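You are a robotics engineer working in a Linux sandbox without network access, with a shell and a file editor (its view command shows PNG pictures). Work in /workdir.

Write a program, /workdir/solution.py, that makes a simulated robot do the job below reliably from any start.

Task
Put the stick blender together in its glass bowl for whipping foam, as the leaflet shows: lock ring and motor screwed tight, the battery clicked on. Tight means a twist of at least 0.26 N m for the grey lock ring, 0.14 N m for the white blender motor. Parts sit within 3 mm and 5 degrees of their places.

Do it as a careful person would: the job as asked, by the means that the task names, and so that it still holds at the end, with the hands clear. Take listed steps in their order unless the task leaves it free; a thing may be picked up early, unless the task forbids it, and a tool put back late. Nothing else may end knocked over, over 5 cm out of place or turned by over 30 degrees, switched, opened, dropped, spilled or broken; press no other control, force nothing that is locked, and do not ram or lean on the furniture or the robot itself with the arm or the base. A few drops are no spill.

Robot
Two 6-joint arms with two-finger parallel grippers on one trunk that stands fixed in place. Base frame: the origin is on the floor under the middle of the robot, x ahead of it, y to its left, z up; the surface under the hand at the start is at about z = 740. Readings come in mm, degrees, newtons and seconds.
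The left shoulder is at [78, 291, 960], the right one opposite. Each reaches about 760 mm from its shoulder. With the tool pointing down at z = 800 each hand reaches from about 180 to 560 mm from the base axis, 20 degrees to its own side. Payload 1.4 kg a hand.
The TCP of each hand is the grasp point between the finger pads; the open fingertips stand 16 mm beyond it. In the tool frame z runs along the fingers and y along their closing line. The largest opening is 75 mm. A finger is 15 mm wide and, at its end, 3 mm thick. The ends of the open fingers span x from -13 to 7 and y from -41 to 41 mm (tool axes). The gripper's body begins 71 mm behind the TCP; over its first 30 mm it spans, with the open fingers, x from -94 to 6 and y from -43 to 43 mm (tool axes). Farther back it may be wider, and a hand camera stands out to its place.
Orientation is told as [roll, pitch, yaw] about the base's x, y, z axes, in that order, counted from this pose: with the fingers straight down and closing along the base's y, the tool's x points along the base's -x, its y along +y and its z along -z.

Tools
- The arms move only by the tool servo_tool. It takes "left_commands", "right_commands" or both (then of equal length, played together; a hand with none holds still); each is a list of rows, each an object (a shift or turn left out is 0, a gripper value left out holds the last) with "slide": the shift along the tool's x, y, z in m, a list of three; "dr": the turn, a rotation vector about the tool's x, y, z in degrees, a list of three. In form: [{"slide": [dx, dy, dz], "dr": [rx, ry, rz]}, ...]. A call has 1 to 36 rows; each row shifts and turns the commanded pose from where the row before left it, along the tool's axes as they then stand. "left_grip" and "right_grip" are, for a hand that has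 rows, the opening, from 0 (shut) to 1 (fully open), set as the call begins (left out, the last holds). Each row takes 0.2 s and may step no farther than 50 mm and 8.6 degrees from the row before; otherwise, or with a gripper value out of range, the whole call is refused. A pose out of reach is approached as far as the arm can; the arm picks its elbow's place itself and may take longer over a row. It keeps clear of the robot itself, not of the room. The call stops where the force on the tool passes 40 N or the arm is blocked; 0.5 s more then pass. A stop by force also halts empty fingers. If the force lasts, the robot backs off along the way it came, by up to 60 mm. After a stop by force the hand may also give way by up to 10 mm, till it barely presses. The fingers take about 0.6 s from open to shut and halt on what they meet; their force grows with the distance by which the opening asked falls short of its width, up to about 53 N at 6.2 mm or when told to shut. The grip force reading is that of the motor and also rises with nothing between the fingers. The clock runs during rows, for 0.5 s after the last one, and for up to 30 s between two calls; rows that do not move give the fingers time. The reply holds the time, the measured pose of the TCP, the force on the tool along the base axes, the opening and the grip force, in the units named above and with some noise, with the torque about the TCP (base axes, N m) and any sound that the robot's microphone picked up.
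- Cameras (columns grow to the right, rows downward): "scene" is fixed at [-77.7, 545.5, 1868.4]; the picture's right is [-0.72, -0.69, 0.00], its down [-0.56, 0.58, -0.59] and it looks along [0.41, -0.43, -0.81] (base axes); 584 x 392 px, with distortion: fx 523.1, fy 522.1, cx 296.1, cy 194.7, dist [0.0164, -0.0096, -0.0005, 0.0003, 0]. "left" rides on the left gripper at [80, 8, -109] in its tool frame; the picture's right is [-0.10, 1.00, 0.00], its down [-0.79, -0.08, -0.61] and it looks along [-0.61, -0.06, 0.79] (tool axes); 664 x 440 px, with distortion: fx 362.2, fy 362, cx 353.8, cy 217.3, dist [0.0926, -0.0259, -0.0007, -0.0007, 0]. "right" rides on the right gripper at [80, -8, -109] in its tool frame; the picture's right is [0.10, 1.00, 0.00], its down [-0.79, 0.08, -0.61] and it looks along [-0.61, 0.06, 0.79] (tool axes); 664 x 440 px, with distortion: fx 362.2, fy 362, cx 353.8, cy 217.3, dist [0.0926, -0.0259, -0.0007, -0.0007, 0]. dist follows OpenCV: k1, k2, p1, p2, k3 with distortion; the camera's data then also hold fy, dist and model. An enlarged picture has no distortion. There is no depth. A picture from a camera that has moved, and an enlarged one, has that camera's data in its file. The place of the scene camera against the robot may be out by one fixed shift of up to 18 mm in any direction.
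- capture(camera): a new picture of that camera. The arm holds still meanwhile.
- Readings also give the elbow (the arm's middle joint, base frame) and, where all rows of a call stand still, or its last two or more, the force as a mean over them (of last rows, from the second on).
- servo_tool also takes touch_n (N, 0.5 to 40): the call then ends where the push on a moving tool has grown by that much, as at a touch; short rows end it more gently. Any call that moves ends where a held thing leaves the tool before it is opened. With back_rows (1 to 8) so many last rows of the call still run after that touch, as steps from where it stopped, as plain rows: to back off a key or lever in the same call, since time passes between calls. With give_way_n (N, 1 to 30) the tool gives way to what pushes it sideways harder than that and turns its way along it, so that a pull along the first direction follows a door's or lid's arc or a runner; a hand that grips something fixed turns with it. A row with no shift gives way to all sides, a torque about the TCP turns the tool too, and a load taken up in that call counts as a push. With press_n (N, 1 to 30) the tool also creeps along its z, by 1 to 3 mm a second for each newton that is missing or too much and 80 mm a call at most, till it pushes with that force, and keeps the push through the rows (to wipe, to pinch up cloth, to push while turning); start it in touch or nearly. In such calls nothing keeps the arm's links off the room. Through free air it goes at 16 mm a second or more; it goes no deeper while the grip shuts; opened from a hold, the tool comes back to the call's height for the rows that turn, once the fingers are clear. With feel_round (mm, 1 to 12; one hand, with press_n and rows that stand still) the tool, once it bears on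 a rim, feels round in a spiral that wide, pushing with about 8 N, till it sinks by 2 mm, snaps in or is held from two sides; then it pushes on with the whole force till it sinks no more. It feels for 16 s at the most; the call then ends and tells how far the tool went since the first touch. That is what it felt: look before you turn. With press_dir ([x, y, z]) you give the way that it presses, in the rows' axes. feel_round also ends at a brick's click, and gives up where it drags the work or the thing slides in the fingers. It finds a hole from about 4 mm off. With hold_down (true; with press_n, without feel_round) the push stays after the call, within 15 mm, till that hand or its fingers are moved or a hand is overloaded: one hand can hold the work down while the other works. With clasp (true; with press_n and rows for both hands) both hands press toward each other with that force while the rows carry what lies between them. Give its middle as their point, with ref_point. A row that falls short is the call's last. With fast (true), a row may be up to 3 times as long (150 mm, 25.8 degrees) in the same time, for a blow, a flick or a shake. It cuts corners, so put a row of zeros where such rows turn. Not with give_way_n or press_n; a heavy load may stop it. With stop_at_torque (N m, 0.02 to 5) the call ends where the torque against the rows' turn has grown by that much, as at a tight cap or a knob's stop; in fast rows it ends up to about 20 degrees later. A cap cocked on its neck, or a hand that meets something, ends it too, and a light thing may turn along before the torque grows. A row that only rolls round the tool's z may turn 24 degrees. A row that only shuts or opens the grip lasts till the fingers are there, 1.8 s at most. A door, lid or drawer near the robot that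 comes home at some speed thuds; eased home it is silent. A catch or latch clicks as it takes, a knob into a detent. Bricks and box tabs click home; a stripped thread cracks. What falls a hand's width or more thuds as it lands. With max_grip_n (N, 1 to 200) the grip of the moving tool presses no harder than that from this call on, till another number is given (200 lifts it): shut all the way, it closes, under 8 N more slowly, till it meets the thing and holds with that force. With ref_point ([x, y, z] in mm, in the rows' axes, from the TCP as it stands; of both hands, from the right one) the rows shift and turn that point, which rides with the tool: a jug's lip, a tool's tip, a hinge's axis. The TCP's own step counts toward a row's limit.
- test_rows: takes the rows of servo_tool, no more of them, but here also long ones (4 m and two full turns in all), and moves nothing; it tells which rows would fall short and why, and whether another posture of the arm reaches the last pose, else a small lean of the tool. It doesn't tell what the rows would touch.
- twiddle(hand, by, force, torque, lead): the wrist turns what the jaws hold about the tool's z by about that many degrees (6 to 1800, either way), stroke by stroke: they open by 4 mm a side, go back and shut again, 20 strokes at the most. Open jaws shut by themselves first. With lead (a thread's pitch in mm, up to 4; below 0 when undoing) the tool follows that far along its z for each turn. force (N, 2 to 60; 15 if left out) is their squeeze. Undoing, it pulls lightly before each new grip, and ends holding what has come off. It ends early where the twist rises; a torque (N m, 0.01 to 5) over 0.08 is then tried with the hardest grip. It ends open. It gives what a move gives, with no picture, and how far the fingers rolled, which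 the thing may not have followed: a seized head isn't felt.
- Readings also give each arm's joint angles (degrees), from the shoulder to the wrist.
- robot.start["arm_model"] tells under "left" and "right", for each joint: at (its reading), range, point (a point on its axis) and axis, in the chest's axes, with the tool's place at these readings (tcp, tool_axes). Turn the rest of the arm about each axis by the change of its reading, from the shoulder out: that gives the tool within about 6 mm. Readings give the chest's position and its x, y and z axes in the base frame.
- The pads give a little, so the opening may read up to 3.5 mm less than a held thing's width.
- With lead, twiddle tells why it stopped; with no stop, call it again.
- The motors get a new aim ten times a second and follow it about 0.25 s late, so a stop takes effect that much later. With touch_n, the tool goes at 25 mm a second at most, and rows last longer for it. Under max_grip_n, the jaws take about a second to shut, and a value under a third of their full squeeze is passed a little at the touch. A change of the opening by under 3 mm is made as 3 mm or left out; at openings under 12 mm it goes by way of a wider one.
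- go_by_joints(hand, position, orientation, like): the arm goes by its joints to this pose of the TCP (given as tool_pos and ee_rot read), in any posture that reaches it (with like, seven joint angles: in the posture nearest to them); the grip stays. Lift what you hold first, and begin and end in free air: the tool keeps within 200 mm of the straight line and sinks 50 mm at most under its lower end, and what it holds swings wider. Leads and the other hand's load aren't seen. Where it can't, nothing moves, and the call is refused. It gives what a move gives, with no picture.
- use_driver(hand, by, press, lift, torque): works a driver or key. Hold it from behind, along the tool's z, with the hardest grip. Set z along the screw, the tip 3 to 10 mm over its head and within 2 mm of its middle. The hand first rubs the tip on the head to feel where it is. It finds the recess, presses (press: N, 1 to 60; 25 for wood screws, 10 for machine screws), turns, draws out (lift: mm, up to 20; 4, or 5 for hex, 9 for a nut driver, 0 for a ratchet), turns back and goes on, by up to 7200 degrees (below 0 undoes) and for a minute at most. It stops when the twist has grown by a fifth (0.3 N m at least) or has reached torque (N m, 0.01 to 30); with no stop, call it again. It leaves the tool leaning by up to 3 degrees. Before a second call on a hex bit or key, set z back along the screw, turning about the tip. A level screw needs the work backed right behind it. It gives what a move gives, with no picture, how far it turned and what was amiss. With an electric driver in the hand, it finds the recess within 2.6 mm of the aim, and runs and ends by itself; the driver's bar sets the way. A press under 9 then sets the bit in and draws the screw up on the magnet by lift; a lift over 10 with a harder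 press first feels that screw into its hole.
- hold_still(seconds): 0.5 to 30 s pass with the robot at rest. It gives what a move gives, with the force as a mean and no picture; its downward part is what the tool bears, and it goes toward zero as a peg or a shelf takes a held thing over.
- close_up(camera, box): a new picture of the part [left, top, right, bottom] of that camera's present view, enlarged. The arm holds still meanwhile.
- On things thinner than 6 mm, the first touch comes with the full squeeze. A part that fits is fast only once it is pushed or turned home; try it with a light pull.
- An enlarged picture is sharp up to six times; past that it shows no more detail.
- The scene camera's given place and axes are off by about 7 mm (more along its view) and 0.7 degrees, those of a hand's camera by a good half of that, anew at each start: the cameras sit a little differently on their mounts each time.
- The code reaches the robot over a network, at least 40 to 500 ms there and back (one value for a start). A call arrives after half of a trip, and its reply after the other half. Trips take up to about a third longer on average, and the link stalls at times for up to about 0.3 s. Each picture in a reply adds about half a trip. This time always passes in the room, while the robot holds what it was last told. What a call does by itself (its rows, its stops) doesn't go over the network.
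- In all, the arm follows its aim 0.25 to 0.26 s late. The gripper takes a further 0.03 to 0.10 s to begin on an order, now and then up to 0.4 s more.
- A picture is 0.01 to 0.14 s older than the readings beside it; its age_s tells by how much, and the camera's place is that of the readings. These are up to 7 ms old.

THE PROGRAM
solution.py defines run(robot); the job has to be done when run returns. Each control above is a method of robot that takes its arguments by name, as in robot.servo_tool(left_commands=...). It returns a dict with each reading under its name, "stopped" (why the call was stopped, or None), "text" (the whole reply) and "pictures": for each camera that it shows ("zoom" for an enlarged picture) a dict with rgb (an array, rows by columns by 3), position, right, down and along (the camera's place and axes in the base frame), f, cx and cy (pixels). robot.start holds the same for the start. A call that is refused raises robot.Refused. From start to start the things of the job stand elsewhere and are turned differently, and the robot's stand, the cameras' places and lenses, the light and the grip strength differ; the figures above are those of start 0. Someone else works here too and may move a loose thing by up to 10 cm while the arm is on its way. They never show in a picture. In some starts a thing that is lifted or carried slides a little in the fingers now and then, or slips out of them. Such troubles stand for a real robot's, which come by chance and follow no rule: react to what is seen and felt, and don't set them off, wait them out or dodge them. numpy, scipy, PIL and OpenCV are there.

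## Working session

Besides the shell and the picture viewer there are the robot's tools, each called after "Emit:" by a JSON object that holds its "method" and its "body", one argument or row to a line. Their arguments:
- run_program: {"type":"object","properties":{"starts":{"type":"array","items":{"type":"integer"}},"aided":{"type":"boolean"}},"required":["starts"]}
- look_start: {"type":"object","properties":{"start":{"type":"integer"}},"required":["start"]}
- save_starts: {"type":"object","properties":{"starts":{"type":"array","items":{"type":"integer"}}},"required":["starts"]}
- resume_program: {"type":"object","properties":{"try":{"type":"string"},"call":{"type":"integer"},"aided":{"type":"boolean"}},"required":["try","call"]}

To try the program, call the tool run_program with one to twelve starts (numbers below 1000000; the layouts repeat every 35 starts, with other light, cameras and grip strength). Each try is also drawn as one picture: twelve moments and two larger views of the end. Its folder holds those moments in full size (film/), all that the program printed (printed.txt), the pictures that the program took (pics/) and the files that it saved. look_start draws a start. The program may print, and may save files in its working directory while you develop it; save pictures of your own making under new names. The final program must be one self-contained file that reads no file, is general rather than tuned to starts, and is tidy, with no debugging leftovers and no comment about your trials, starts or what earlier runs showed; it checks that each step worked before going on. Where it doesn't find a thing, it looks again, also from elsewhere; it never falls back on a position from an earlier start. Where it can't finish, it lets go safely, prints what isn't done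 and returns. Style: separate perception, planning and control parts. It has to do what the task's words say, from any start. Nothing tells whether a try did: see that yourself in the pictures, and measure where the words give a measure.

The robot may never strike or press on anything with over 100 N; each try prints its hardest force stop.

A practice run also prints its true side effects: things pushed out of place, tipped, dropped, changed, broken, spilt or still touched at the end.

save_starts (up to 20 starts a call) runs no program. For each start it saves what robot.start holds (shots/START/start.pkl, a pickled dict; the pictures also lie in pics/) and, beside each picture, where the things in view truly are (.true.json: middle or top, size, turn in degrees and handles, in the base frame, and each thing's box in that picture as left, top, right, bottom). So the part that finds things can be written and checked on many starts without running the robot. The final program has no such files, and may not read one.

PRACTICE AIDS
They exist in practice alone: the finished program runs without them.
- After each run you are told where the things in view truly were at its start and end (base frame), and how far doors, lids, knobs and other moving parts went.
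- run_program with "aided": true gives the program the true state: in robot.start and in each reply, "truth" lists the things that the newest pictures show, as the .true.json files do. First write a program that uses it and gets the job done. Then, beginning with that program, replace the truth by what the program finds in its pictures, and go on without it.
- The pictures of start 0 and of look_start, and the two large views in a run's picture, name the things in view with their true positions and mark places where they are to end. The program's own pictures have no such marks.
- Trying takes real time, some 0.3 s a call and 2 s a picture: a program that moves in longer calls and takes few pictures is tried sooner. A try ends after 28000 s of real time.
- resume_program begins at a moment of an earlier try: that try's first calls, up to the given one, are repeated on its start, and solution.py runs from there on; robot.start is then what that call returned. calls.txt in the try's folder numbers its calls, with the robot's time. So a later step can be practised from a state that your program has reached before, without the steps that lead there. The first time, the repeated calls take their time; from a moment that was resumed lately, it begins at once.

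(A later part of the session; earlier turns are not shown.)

View /workdir/v/a.jpg

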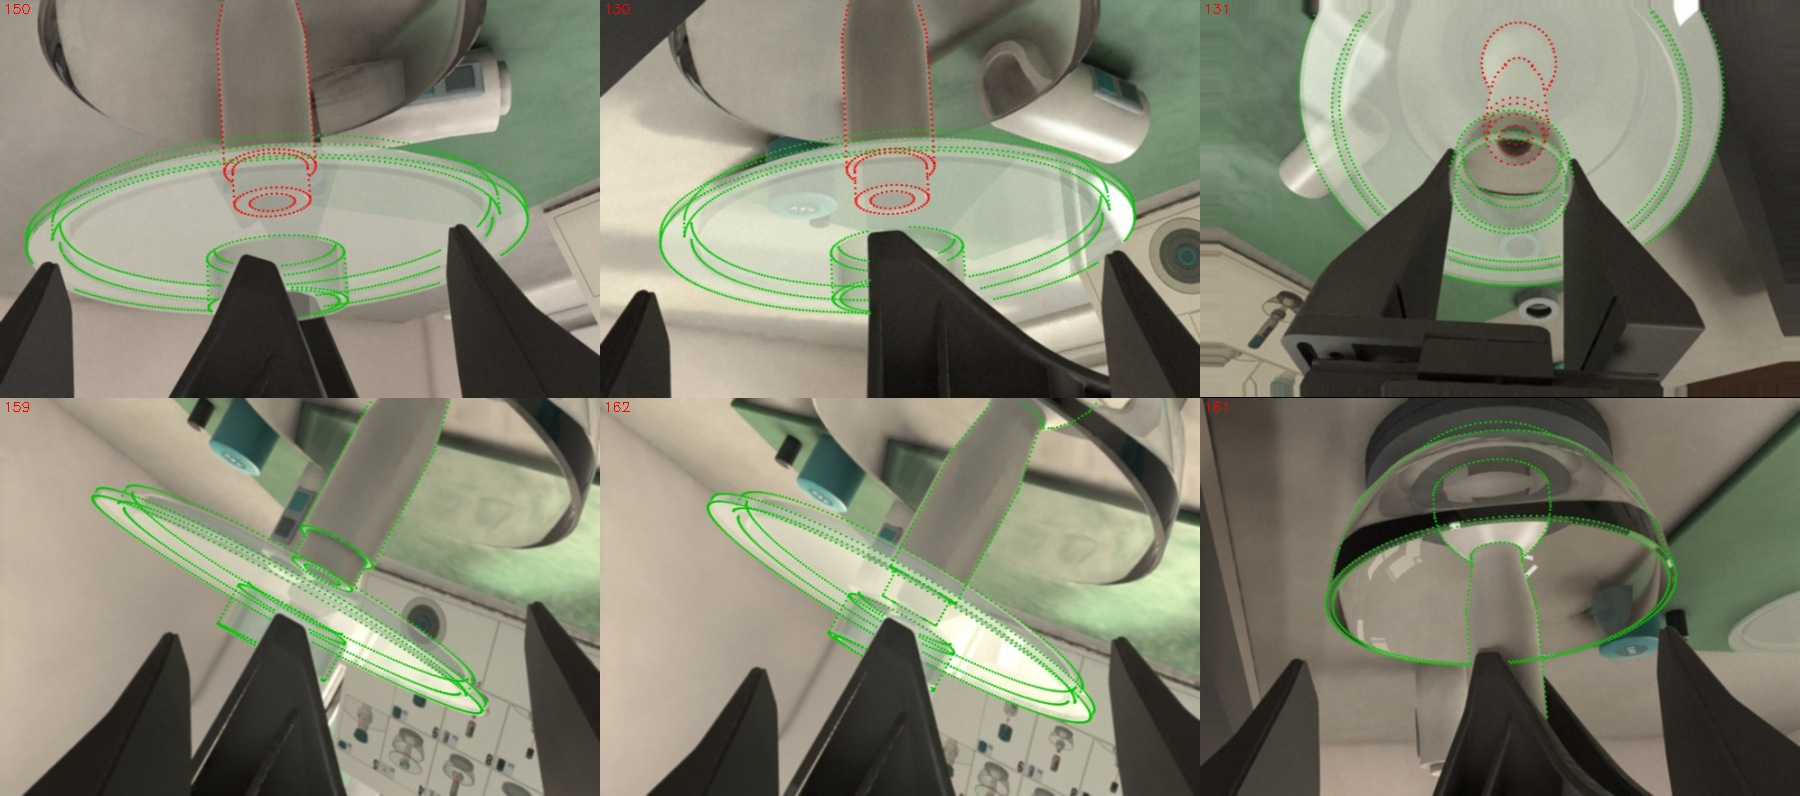

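```bash
cd /workdir && wc -l src/* && cat src/70_task.py
```

```text
   132 src/10_geometry.py
   396 src/20_models.py
   345 src/30_vision.py
   399 src/40_world.py
   420 src/50_planning.py
   237 src/60_control.py
   452 src/70_task.py
   144 src/dev.py
  2525 total
# ======================================================================================
# Control: looking, handling, and the job
# ======================================================================================

class Lookout:
    """Takes the hands' cameras to where they see the things."""

    TABLE_AREA = ((200, -550), (800, 550))
    WIDE_AREA = ((150, -650), (800, 650))
    SEARCH_ORDER = ("stand", "lid", "bowl", "bush", "battery", "ring", "motor", "foot", "coupling")

    def __init__(self, world, hands):
        self.world, self.hands = world, hands
        self.random = np.random.default_rng(0)
        self.surveyed, self.false_finds = False, Counter()

    def look(self, side, names, doubt, points=None, known=()):
        """Measures things in one picture; gives the set of those that were found.

        The known ones have just been seen from elsewhere, so they are only measured more closely.
        """
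        world = self.world
        if points is None:
            points = np.vstack([world.pose(name) @ SHAPES[name].skin for name in names])
        picture = self.hands[side].picture_of(points, 6 + 1.5 * doubt**2)
        found = {name for name in names
                 if world.see(side, picture, name, 1 if name in known else doubt)}
        for name in found:
            del self.false_finds[name]
        return found

    def look_at_joint(self, sides, name, guide, doubt):
        """Measures a part together with one that it goes on; gives the set of those found.

        The glass bowl is left out under the lid, whose edges it bends into false ones.
        """
        size = max(SHAPES[name].radius, SHAPES[guide].radius if guide == "bowl" else 25)
        zone = self.world.pose(name).p + 0.75 * box_corners((-size, size), (-size, size), (-30, 30))
        names = [name] if guide == name or (name, guide) == ("lid", "bowl") else [name, guide]
        found = set()
        for side in sides:
            found |= self.look(side, names, doubt, None if name == "foot" else zone, found)
        if "stand" in found:
            self.world.note_if_flat("stand")
        return found

    def watch(self, side, name, height, descent=0.0):
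        """Goes to where the camera sees that height over a part's seat; tells whether it could."""
        size = 95 if name == "stand" or "bowl" in (name, JOINTS[name].base) else 65
        place = self.world.seat(name) if name in JOINTS else self.world.pose(name)
        poses = plan_viewpoints(self.world, side, place.along(height), size, descent)
        for pose in itertools.islice(poses, 5):
            with contextlib.suppress(NoWay):
                self.hands[side].travel(pose, grip=FULL_OPENING)
                return True
        return False

    def _calibrate(self):
        for side, hand in self.hands.items():
            for opening in (FULL_OPENING, 15):
                hand.grip(opening)
                self.world.see_fingers(side, hand.picture([160, 110, 550, 370]))

    def _overview(self, side, postures):
        hand, shots = self.hands[side], []
        for joints in postures:
            with contextlib.suppress(NoWay):
                hand.travel(joints, grip=0)
                picture = hand.picture()
                self.world.see_board(side, picture)
                shots.append((side, picture, self.world.reading[side]))
        hand.park()
        return shots

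    def _overviews_of(self, place, count):
        target = np.array([*place[:2], TABLE_TOP])
        return [shot for side in SIDES for shot in self._overview(
            side, plan_overviews(self.world, side, target, self.random, count))]

    def _missing(self):
        return [name for name in self.SEARCH_ORDER if name not in self.world.things]

    def find_missing(self):
        """Finds the things whose places aren't known: near where they were, then everywhere."""
        world, shots = self.world, []
        for name in filter(world.last_seen.__contains__, self._missing()):
            place = world.last_seen[name][:2]
            shots += self._overviews_of(place, 3)
            least = 0.42 + 0.1 * self.false_finds[name]
            find_thing(world, search_in(world, shots), name, (place - 150, place + 150), least=least)
            self.false_finds[name] += 1
        if not self._missing():
            return
        if self.surveyed:
            for y in (-250, 0, 250):
                shots += self._overviews_of([self.random.uniform(250, 550), y], 1)
        else:
            self._calibrate()
        for side in SIDES:
            shots += self._overview(side, plan_survey(world, side))
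        search = search_in(world, shots)
        for name in self._missing():
            find_thing(world, search, name, self.WIDE_AREA if self.surveyed else self.TABLE_AREA)
        if not self.surveyed:
            world.clutter, self.surveyed = find_clutter(world, search), True
        if self._missing():
            raise Setback(f"the {self._missing()[0]} is nowhere to be seen")


class Mover:
    """Picks things up, carries them and sets them down."""

    def __init__(self, world, hands, lookout):
        self.world, self.hands, self.lookout = world, hands, lookout

    def _corrected(self, grasp, doubt):
        """The grasp, adjusted to a new look at its thing."""
        name = grasp.name
        if not self.lookout.look(grasp.side, [name], doubt):
            self.world.forget(name)
            raise Setback(f"the {name} is not where it was")
        self.world.note_if_flat(name)
        grasp = Surroundings(self.world, grasp.side).best_grasp(name, grasp.hold, near=grasp)
        if grasp is None:
            raise Setback(f"there is no room to grasp the {name}")
        return grasp

    def take(self, grasp):
        """Closes a hand on a thing, looking at it on the way; gives that hand."""
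        world, name, hold, hand = self.world, grasp.name, grasp.hold, self.hands[grasp.side]
        world.failures[grasp.side, hold] += 1
        self.hands[OTHER[grasp.side]].park()
        hand.travel(grasp.backed_off(45), grip=FULL_OPENING)
        planned, grasp = grasp, self._corrected(grasp, 4)
        if norm(grasp.tool.p - planned.tool.p) > 10:
            hand.travel(grasp.backed_off(45))
            grasp = self._corrected(grasp, 3)
        hand.move(grasp.backed_off(24), rest=1, grip=hold.opening)
        grasp = self._corrected(grasp, 2)
        hand.reach(grasp.backed_off(16), 1.5)
        hand.reach(grasp.tool, 1.5, 6.0)
        held = hand.tool.inv() @ world.pose(name)
        if norm(hand.tool.p - grasp.tool.p) < 5:
            hand.grip(0)
        if abs(hand.opening + 1 - hold.width) > 4:
            hand.grip(hold.opening)
            hand.move(grasp.backed_off(45))
            world.forget(name)
            raise Setback(f"the fingers missed the {name}")
        centring = (hold.tool().inv().p - held.p) * [0, 1, 0]
        world.put(name, hand.tool @ held.shifted(centring), spread(2, 4), holder=grasp.side)
        world.failures[grasp.side, hold] -= 1
        hand.grasp = grasp
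        return hand

    def lift(self, hand):
        hand.move(hand.aim.shifted(UP * 12), 6.0)
        hand.move(hand.grasp.backed_off(45), rest=1)
        self.lookout.look(hand.side, [hand.load], 3)

    def _placement(self, hand, goal):
        held, opening = self.world.things[hand.load].pose, hand.grasp.hold.width + 8
        return Surroundings(self.world, hand.side).placement(held, goal, opening, 3)

    def carry_over(self, hand, goal):
        plan = self._placement(hand, goal)
        if plan is None:
            self.world.failures[hand.side, hand.grasp.hold] += 1
            raise Setback(f"the {hand.load} can't be set down as it is held")
        hand.travel(plan[1].shifted(UP * goal.rise))

    def release(self, hand):
        name = hand.load
        if hand.push > 12:
            hand.relax()
        self.world.put(name, self.world.pose(name), spread(1.5, 2))
        hand.grip(min(hand.grasp.hold.width + 14, FULL_OPENING))
        hand.rise(60)

    def set_down(self, hand, goal):
        """Carries a thing to a place on the table and leaves it there."""
        world, name = self.world, hand.load
        self.carry_over(hand, goal)
        self.lookout.look(hand.side, [name], 3)
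        hand.reach(tool_for(world, name, goal.pose, 8), within=2)
        hand.move(tool_for(world, name, goal.pose, 0), 3.0)
        hand.move(hand.aim, push=2, rest=3)
        self.release(hand)
        if not self.lookout.look(hand.side, [name], 4):
            world.forget(name)
            raise Setback(f"the {name} did not stay where it was set down")
        world.note_if_flat(name)

    def shift(self, grasp):
        hand = self.take(grasp)
        self.lift(hand)
        self.set_down(hand, grasp.goal)

    def _put_away(self, hand, site):
        """Stands what a hand holds on a free place, or else returns it to where it was taken."""
        world, name = self.world, hand.load
        if world.is_threaded(name):
            hand.rise(JOINTS[name].gates[0].height + 15 - world.misfit(name)[1])
        for place in parking_places(world, name, site, SHAPES[name].radius):
            if self._placement(hand, Goal(Pose(place))):
                self.set_down(hand, Goal(Pose(place)))
                return
        hand.travel(hand.grasp.backed_off(45))
        hand.move(hand.grasp.backed_off(3), 5.0)
        self.release(hand)

    def withdraw(self, site):
        """Empties and parks both hands."""
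        for hand in sorted(self.hands.values(), key=lambda hand: bool(hand.load)):
            if hand.load:
                self._put_away(hand, site)
            elif not hand.is_parked:
                hand.relax()
                if 3 < hand.opening < FULL_OPENING - 5:
                    hand.grip(hand.opening + 12)
                with contextlib.suppress(Setback):
                    hand.rise(45)
            hand.park()


class Job:
    """Takes the leaflet's steps in turn, checking each one and trying again where it failed."""

    TRIES = 7
    PECKS = 10
    SPARE_TWIST = 1.4

    def __init__(self, robot):
        self.world = World(robot.start)
        self.hands = {side: Hand(robot, self.world, side) for side in SIDES}
        self.lookout = Lookout(self.world, self.hands)
        self.mover = Mover(self.world, self.hands, self.lookout)
        self.site, self.done, self.todo = None, [], [("place", "stand")]
        for name, joint in JOINTS.items():
            self.todo += [("mount", name), ("screw", name)] if joint.thread else [("mount", name)]

    # ---- making room

    def _loose_things(self):
        return [name for action, name in self.todo if action != "screw"]

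    def _prepared_grasp(self, name, goal):
        """A grasp that takes a thing to a goal, once it or its neighbours have been moved for it."""
        for _ in range(4):
            grasp = (plan_grasp(self.world, name, [goal])
                     or plan_parking(self.world, name, self.site, goal)
                     or plan_unblocking(self.world, name, self.site, self._loose_things()))
            if grasp is None:
                break
            if grasp.goal is goal:
                return grasp
            self.mover.shift(grasp)
        self.world.forget(name)
        raise Setback(f"no hand can get at the {name}")

    def place(self, name):
        """Clears a site within reach of both hands and sets the stand on it."""
        world = self.world
        self.site = choose_site(world)
        for _ in JOINTS:
            blockers = in_the_way(world, self.site)
            plans = itertools.chain((plan_parking(world, b, self.site) for b in blockers),
                                    (plan_unblocking(world, b, self.site, JOINTS) for b in blockers))
            grasp = next(filter(None, plans), None)
            if grasp is None:
                break
            self.mover.shift(grasp)
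        if blockers:
            world.forget(blockers[0])
            raise Setback(f"the {blockers[0]} can't be moved out of the way")
        if norm(world.pose(name).p - self.site) > 10:
            self.mover.shift(self._prepared_grasp(name, Goal(Pose(self.site))))

    # ---- putting a part on

    def _pass_gate(self, hand, gate, watchers):
        """Lines the held part up over a narrow place and tries it until it is seen to go in."""
        world, name = self.world, hand.load
        depth = min(4.0, gate.height - JOINTS[name].stop)
        for peck in range(self.PECKS):
            hand.move(tool_for(world, name, gate_axis(world, name, gate), 4), 4.0)
            if gate.play > 5:
                return
            self.lookout.look_at_joint(watchers, name, gate.guide, 3)
            aside = rot(UP * 137.5 * peck) @ [0.25 * max(peck - 2, 0), 0, 0]
            above = tool_for(world, name, gate_axis(world, name, gate).shifted(aside), 3)
            hand.settle(above, gate.play, 6)
            hand.peck(above, 3 + depth, rest=2)
            self.lookout.look_at_joint(watchers[:1], name, gate.guide, 2)
            if depth < 3 or world.misfit(name)[1] < gate.height - 1.5:
                return
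        raise Setback(f"the {name} does not go on")

    def _press_home(self, hand, watchers):
        """Presses the held part on, harder and harder, until it snaps or is seen to be flush."""
        world, name, joint = self.world, hand.load, JOINTS[hand.load]
        for _ in range(4):
            for force in (12, 19, 26, 33):
                if not world.snapped:
                    with contextlib.suppress(Setback):
                        hand.press(force)
            if not hand.load:
                break
            self.lookout.look_at_joint(watchers, name, joint.base, 3)
            if world.snapped or world.misfit(name)[1] < 2:
                return
            hand.relax()
            self._pass_gate(hand, joint.gates[-1], watchers)
        raise Setback(f"the {name} does not snap on")

    def mount(self, name):
        """Fetches a part and lowers it onto its seat, while the other hand's camera watches."""
        world, joint = self.world, JOINTS[name]
        if world.is_threaded(name) and self._inspect(name):
            return
        goal = Goal(world.seat(name).shifted(UP * joint.stop), joint.gates[0].height + 20 - joint.stop)
        hand = self.mover.take(self._prepared_grasp(name, goal))
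        if not world.is_threaded(name):
            self.mover.lift(hand)
            self.mover.carry_over(hand, goal)
        height, world.snapped = world.misfit(name)[1], False
        gates = [gate for gate in joint.gates if gate.height < height + 1.5] or joint.gates[-1:]
        watchers = [OTHER[hand.side], hand.side]
        if not self.lookout.watch(watchers[0], name, np.mean([gate.height for gate in gates]),
                                  height - joint.stop):
            del watchers[0]
        if len(self.lookout.look_at_joint(watchers, name, joint.gates[0].guide, 3)) < 2:
            if not world.is_threaded(name):
                raise Setback(f"the {name} is not seen over the {gates[0].guide}")
        for gate in gates:
            self._pass_gate(hand, gate, watchers)
        hand.move(tool_for(world, name, gate_axis(world, name, gates[-1]), joint.stop - gates[-1].height),
                  2.0, push=2, rest=2)
        if joint.snaps:
            self._press_home(hand, watchers)
        self.mover.release(hand)
        world.note_dropped(name)
        self.lookout.look_at_joint(watchers, name, joint.witness, 3)
        if not world.confirm_seated(name):
            raise Setback(f"the {name} does not sit right")

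    def _inspect(self, name):
        """Looks at a part of the whipper with each hand in turn; tells whether it sits right."""
        world, seen = self.world, False
        self.mover.withdraw(self.site)
        for side, hand in self.hands.items():
            if self.lookout.watch(side, name, world.misfit(name)[1] + 10 if name in JOINTS else 10):
                witness = JOINTS[name].witness if name in JOINTS else name
                seen |= name in self.lookout.look_at_joint([side], name, witness, 3)
                hand.park()
        if not seen:
            world.forget(name)
            self.lookout.find_missing()
        return world.confirm_seated(name) if name in JOINTS else seen

    # ---- screwing a part tight

    def _stroke(self, hand, grasp, push):
        """Grips, bears down and turns as far as the wrist goes; yields the twist on the way."""
        hand.turn(RUN_UP, 3.0)
        idle = np.clip(hand.twist, 0, 0.2)
        hand.settle(grasp.tool, 1.5, 2)
        hand.grip(0)
        if abs(hand.opening + 1 - grasp.hold.width) > 4:
            raise Setback(f"the fingers missed the {grasp.name}")
        for _ in range(4):
            hand.press(push)
            hand.turn(STROKE / 4, 4.0)
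            yield hand.twist - idle

    def screw(self, name):
        """Turns a part until it holds the twist twice running, and checks that it went down."""
        world, thread = self.world, JOINTS[name].thread
        grasp = plan_turning(world, name, thread.proud, SIDES)
        hand = self.hands[grasp.side]
        self.hands[OTHER[grasp.side]].park()
        hand.travel(wound_back(grasp.backed_off(40)), grip=FULL_OPENING)
        self.lookout.look(hand.side, [name], 3)
        turned, firm = thread.turn * np.clip(0.9 - world.misfit(name)[1] / thread.proud, 0, 1), 0
        hand.move(wound_back(plan_turning(world, name, thread.proud + 3, [hand.side]).tool), 6.0)
        while True:
            left = max(1 - turned / thread.turn, 0)
            grasp = plan_turning(world, name, thread.proud * left, [hand.side])
            push = 12 if left > 0.25 else thread.push + (6 if turned > thread.turn + 300 else 0)
            for twist in self._stroke(hand, grasp, push):
                turned += STROKE / 4
                firm = firm + 1 if twist > self.SPARE_TWIST * thread.twist else 0
                if firm >= 2:
                    break
            hand.relax()
            hand.grip(FULL_OPENING)
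            if firm >= 2 or turned > thread.turn + 700:
                break
            hand.turn(-STROKE - RUN_UP, 8.0)
        hand.rise(60)
        world.note_dropped(name, screwed=True)
        self._inspect(name)
        if firm < 2 or world.misfit(name)[1] > thread.proud / 2:
            raise Setback(f"the {name} does not come tight")

    # ---- the whole

    def _recover(self):
        """Frees the hands, finds what is missing, and takes the last step back if it is undone."""
        self.mover.withdraw(self.site)
        self.lookout.find_missing()
        if self.done and self.done[-1][0] != "screw" and not self.world.is_threaded(self.todo[0][1]):
            if not self._inspect(self.done[-1][1]):
                self.todo.insert(0, self.done.pop())

    def _take_step(self):
        action, name = self.todo[0]
        getattr(self, action)(name)
        self.done.append(self.todo.pop(0))

    def work(self):
        """Takes all steps; raises the last setback of one that fails too often."""
        tries, upset = Counter(), True
        while self.todo:
            try:
                if upset:
                    self._recover()
                self._take_step()
                upset = False
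            except Setback:
                tries[self.todo[0]] += 1
                upset = True
                if tries[self.todo[0]] >= self.TRIES:
                    raise

    def finish(self):
        """Leaves both hands empty and clear, and tells what isn't done."""
        for _ in range(3):
            with contextlib.suppress(Setback):
                self.mover.withdraw(self.site)
        if self.todo:
            print("Not done:", ", ".join(f"{action} the {name}" for action, name in self.todo))


def run(robot):
    job = Job(robot)
    try:
        job.work()
    except Setback as setback:
        print(f"Giving up: {setback}.")
    finally:
        job.finish()
```

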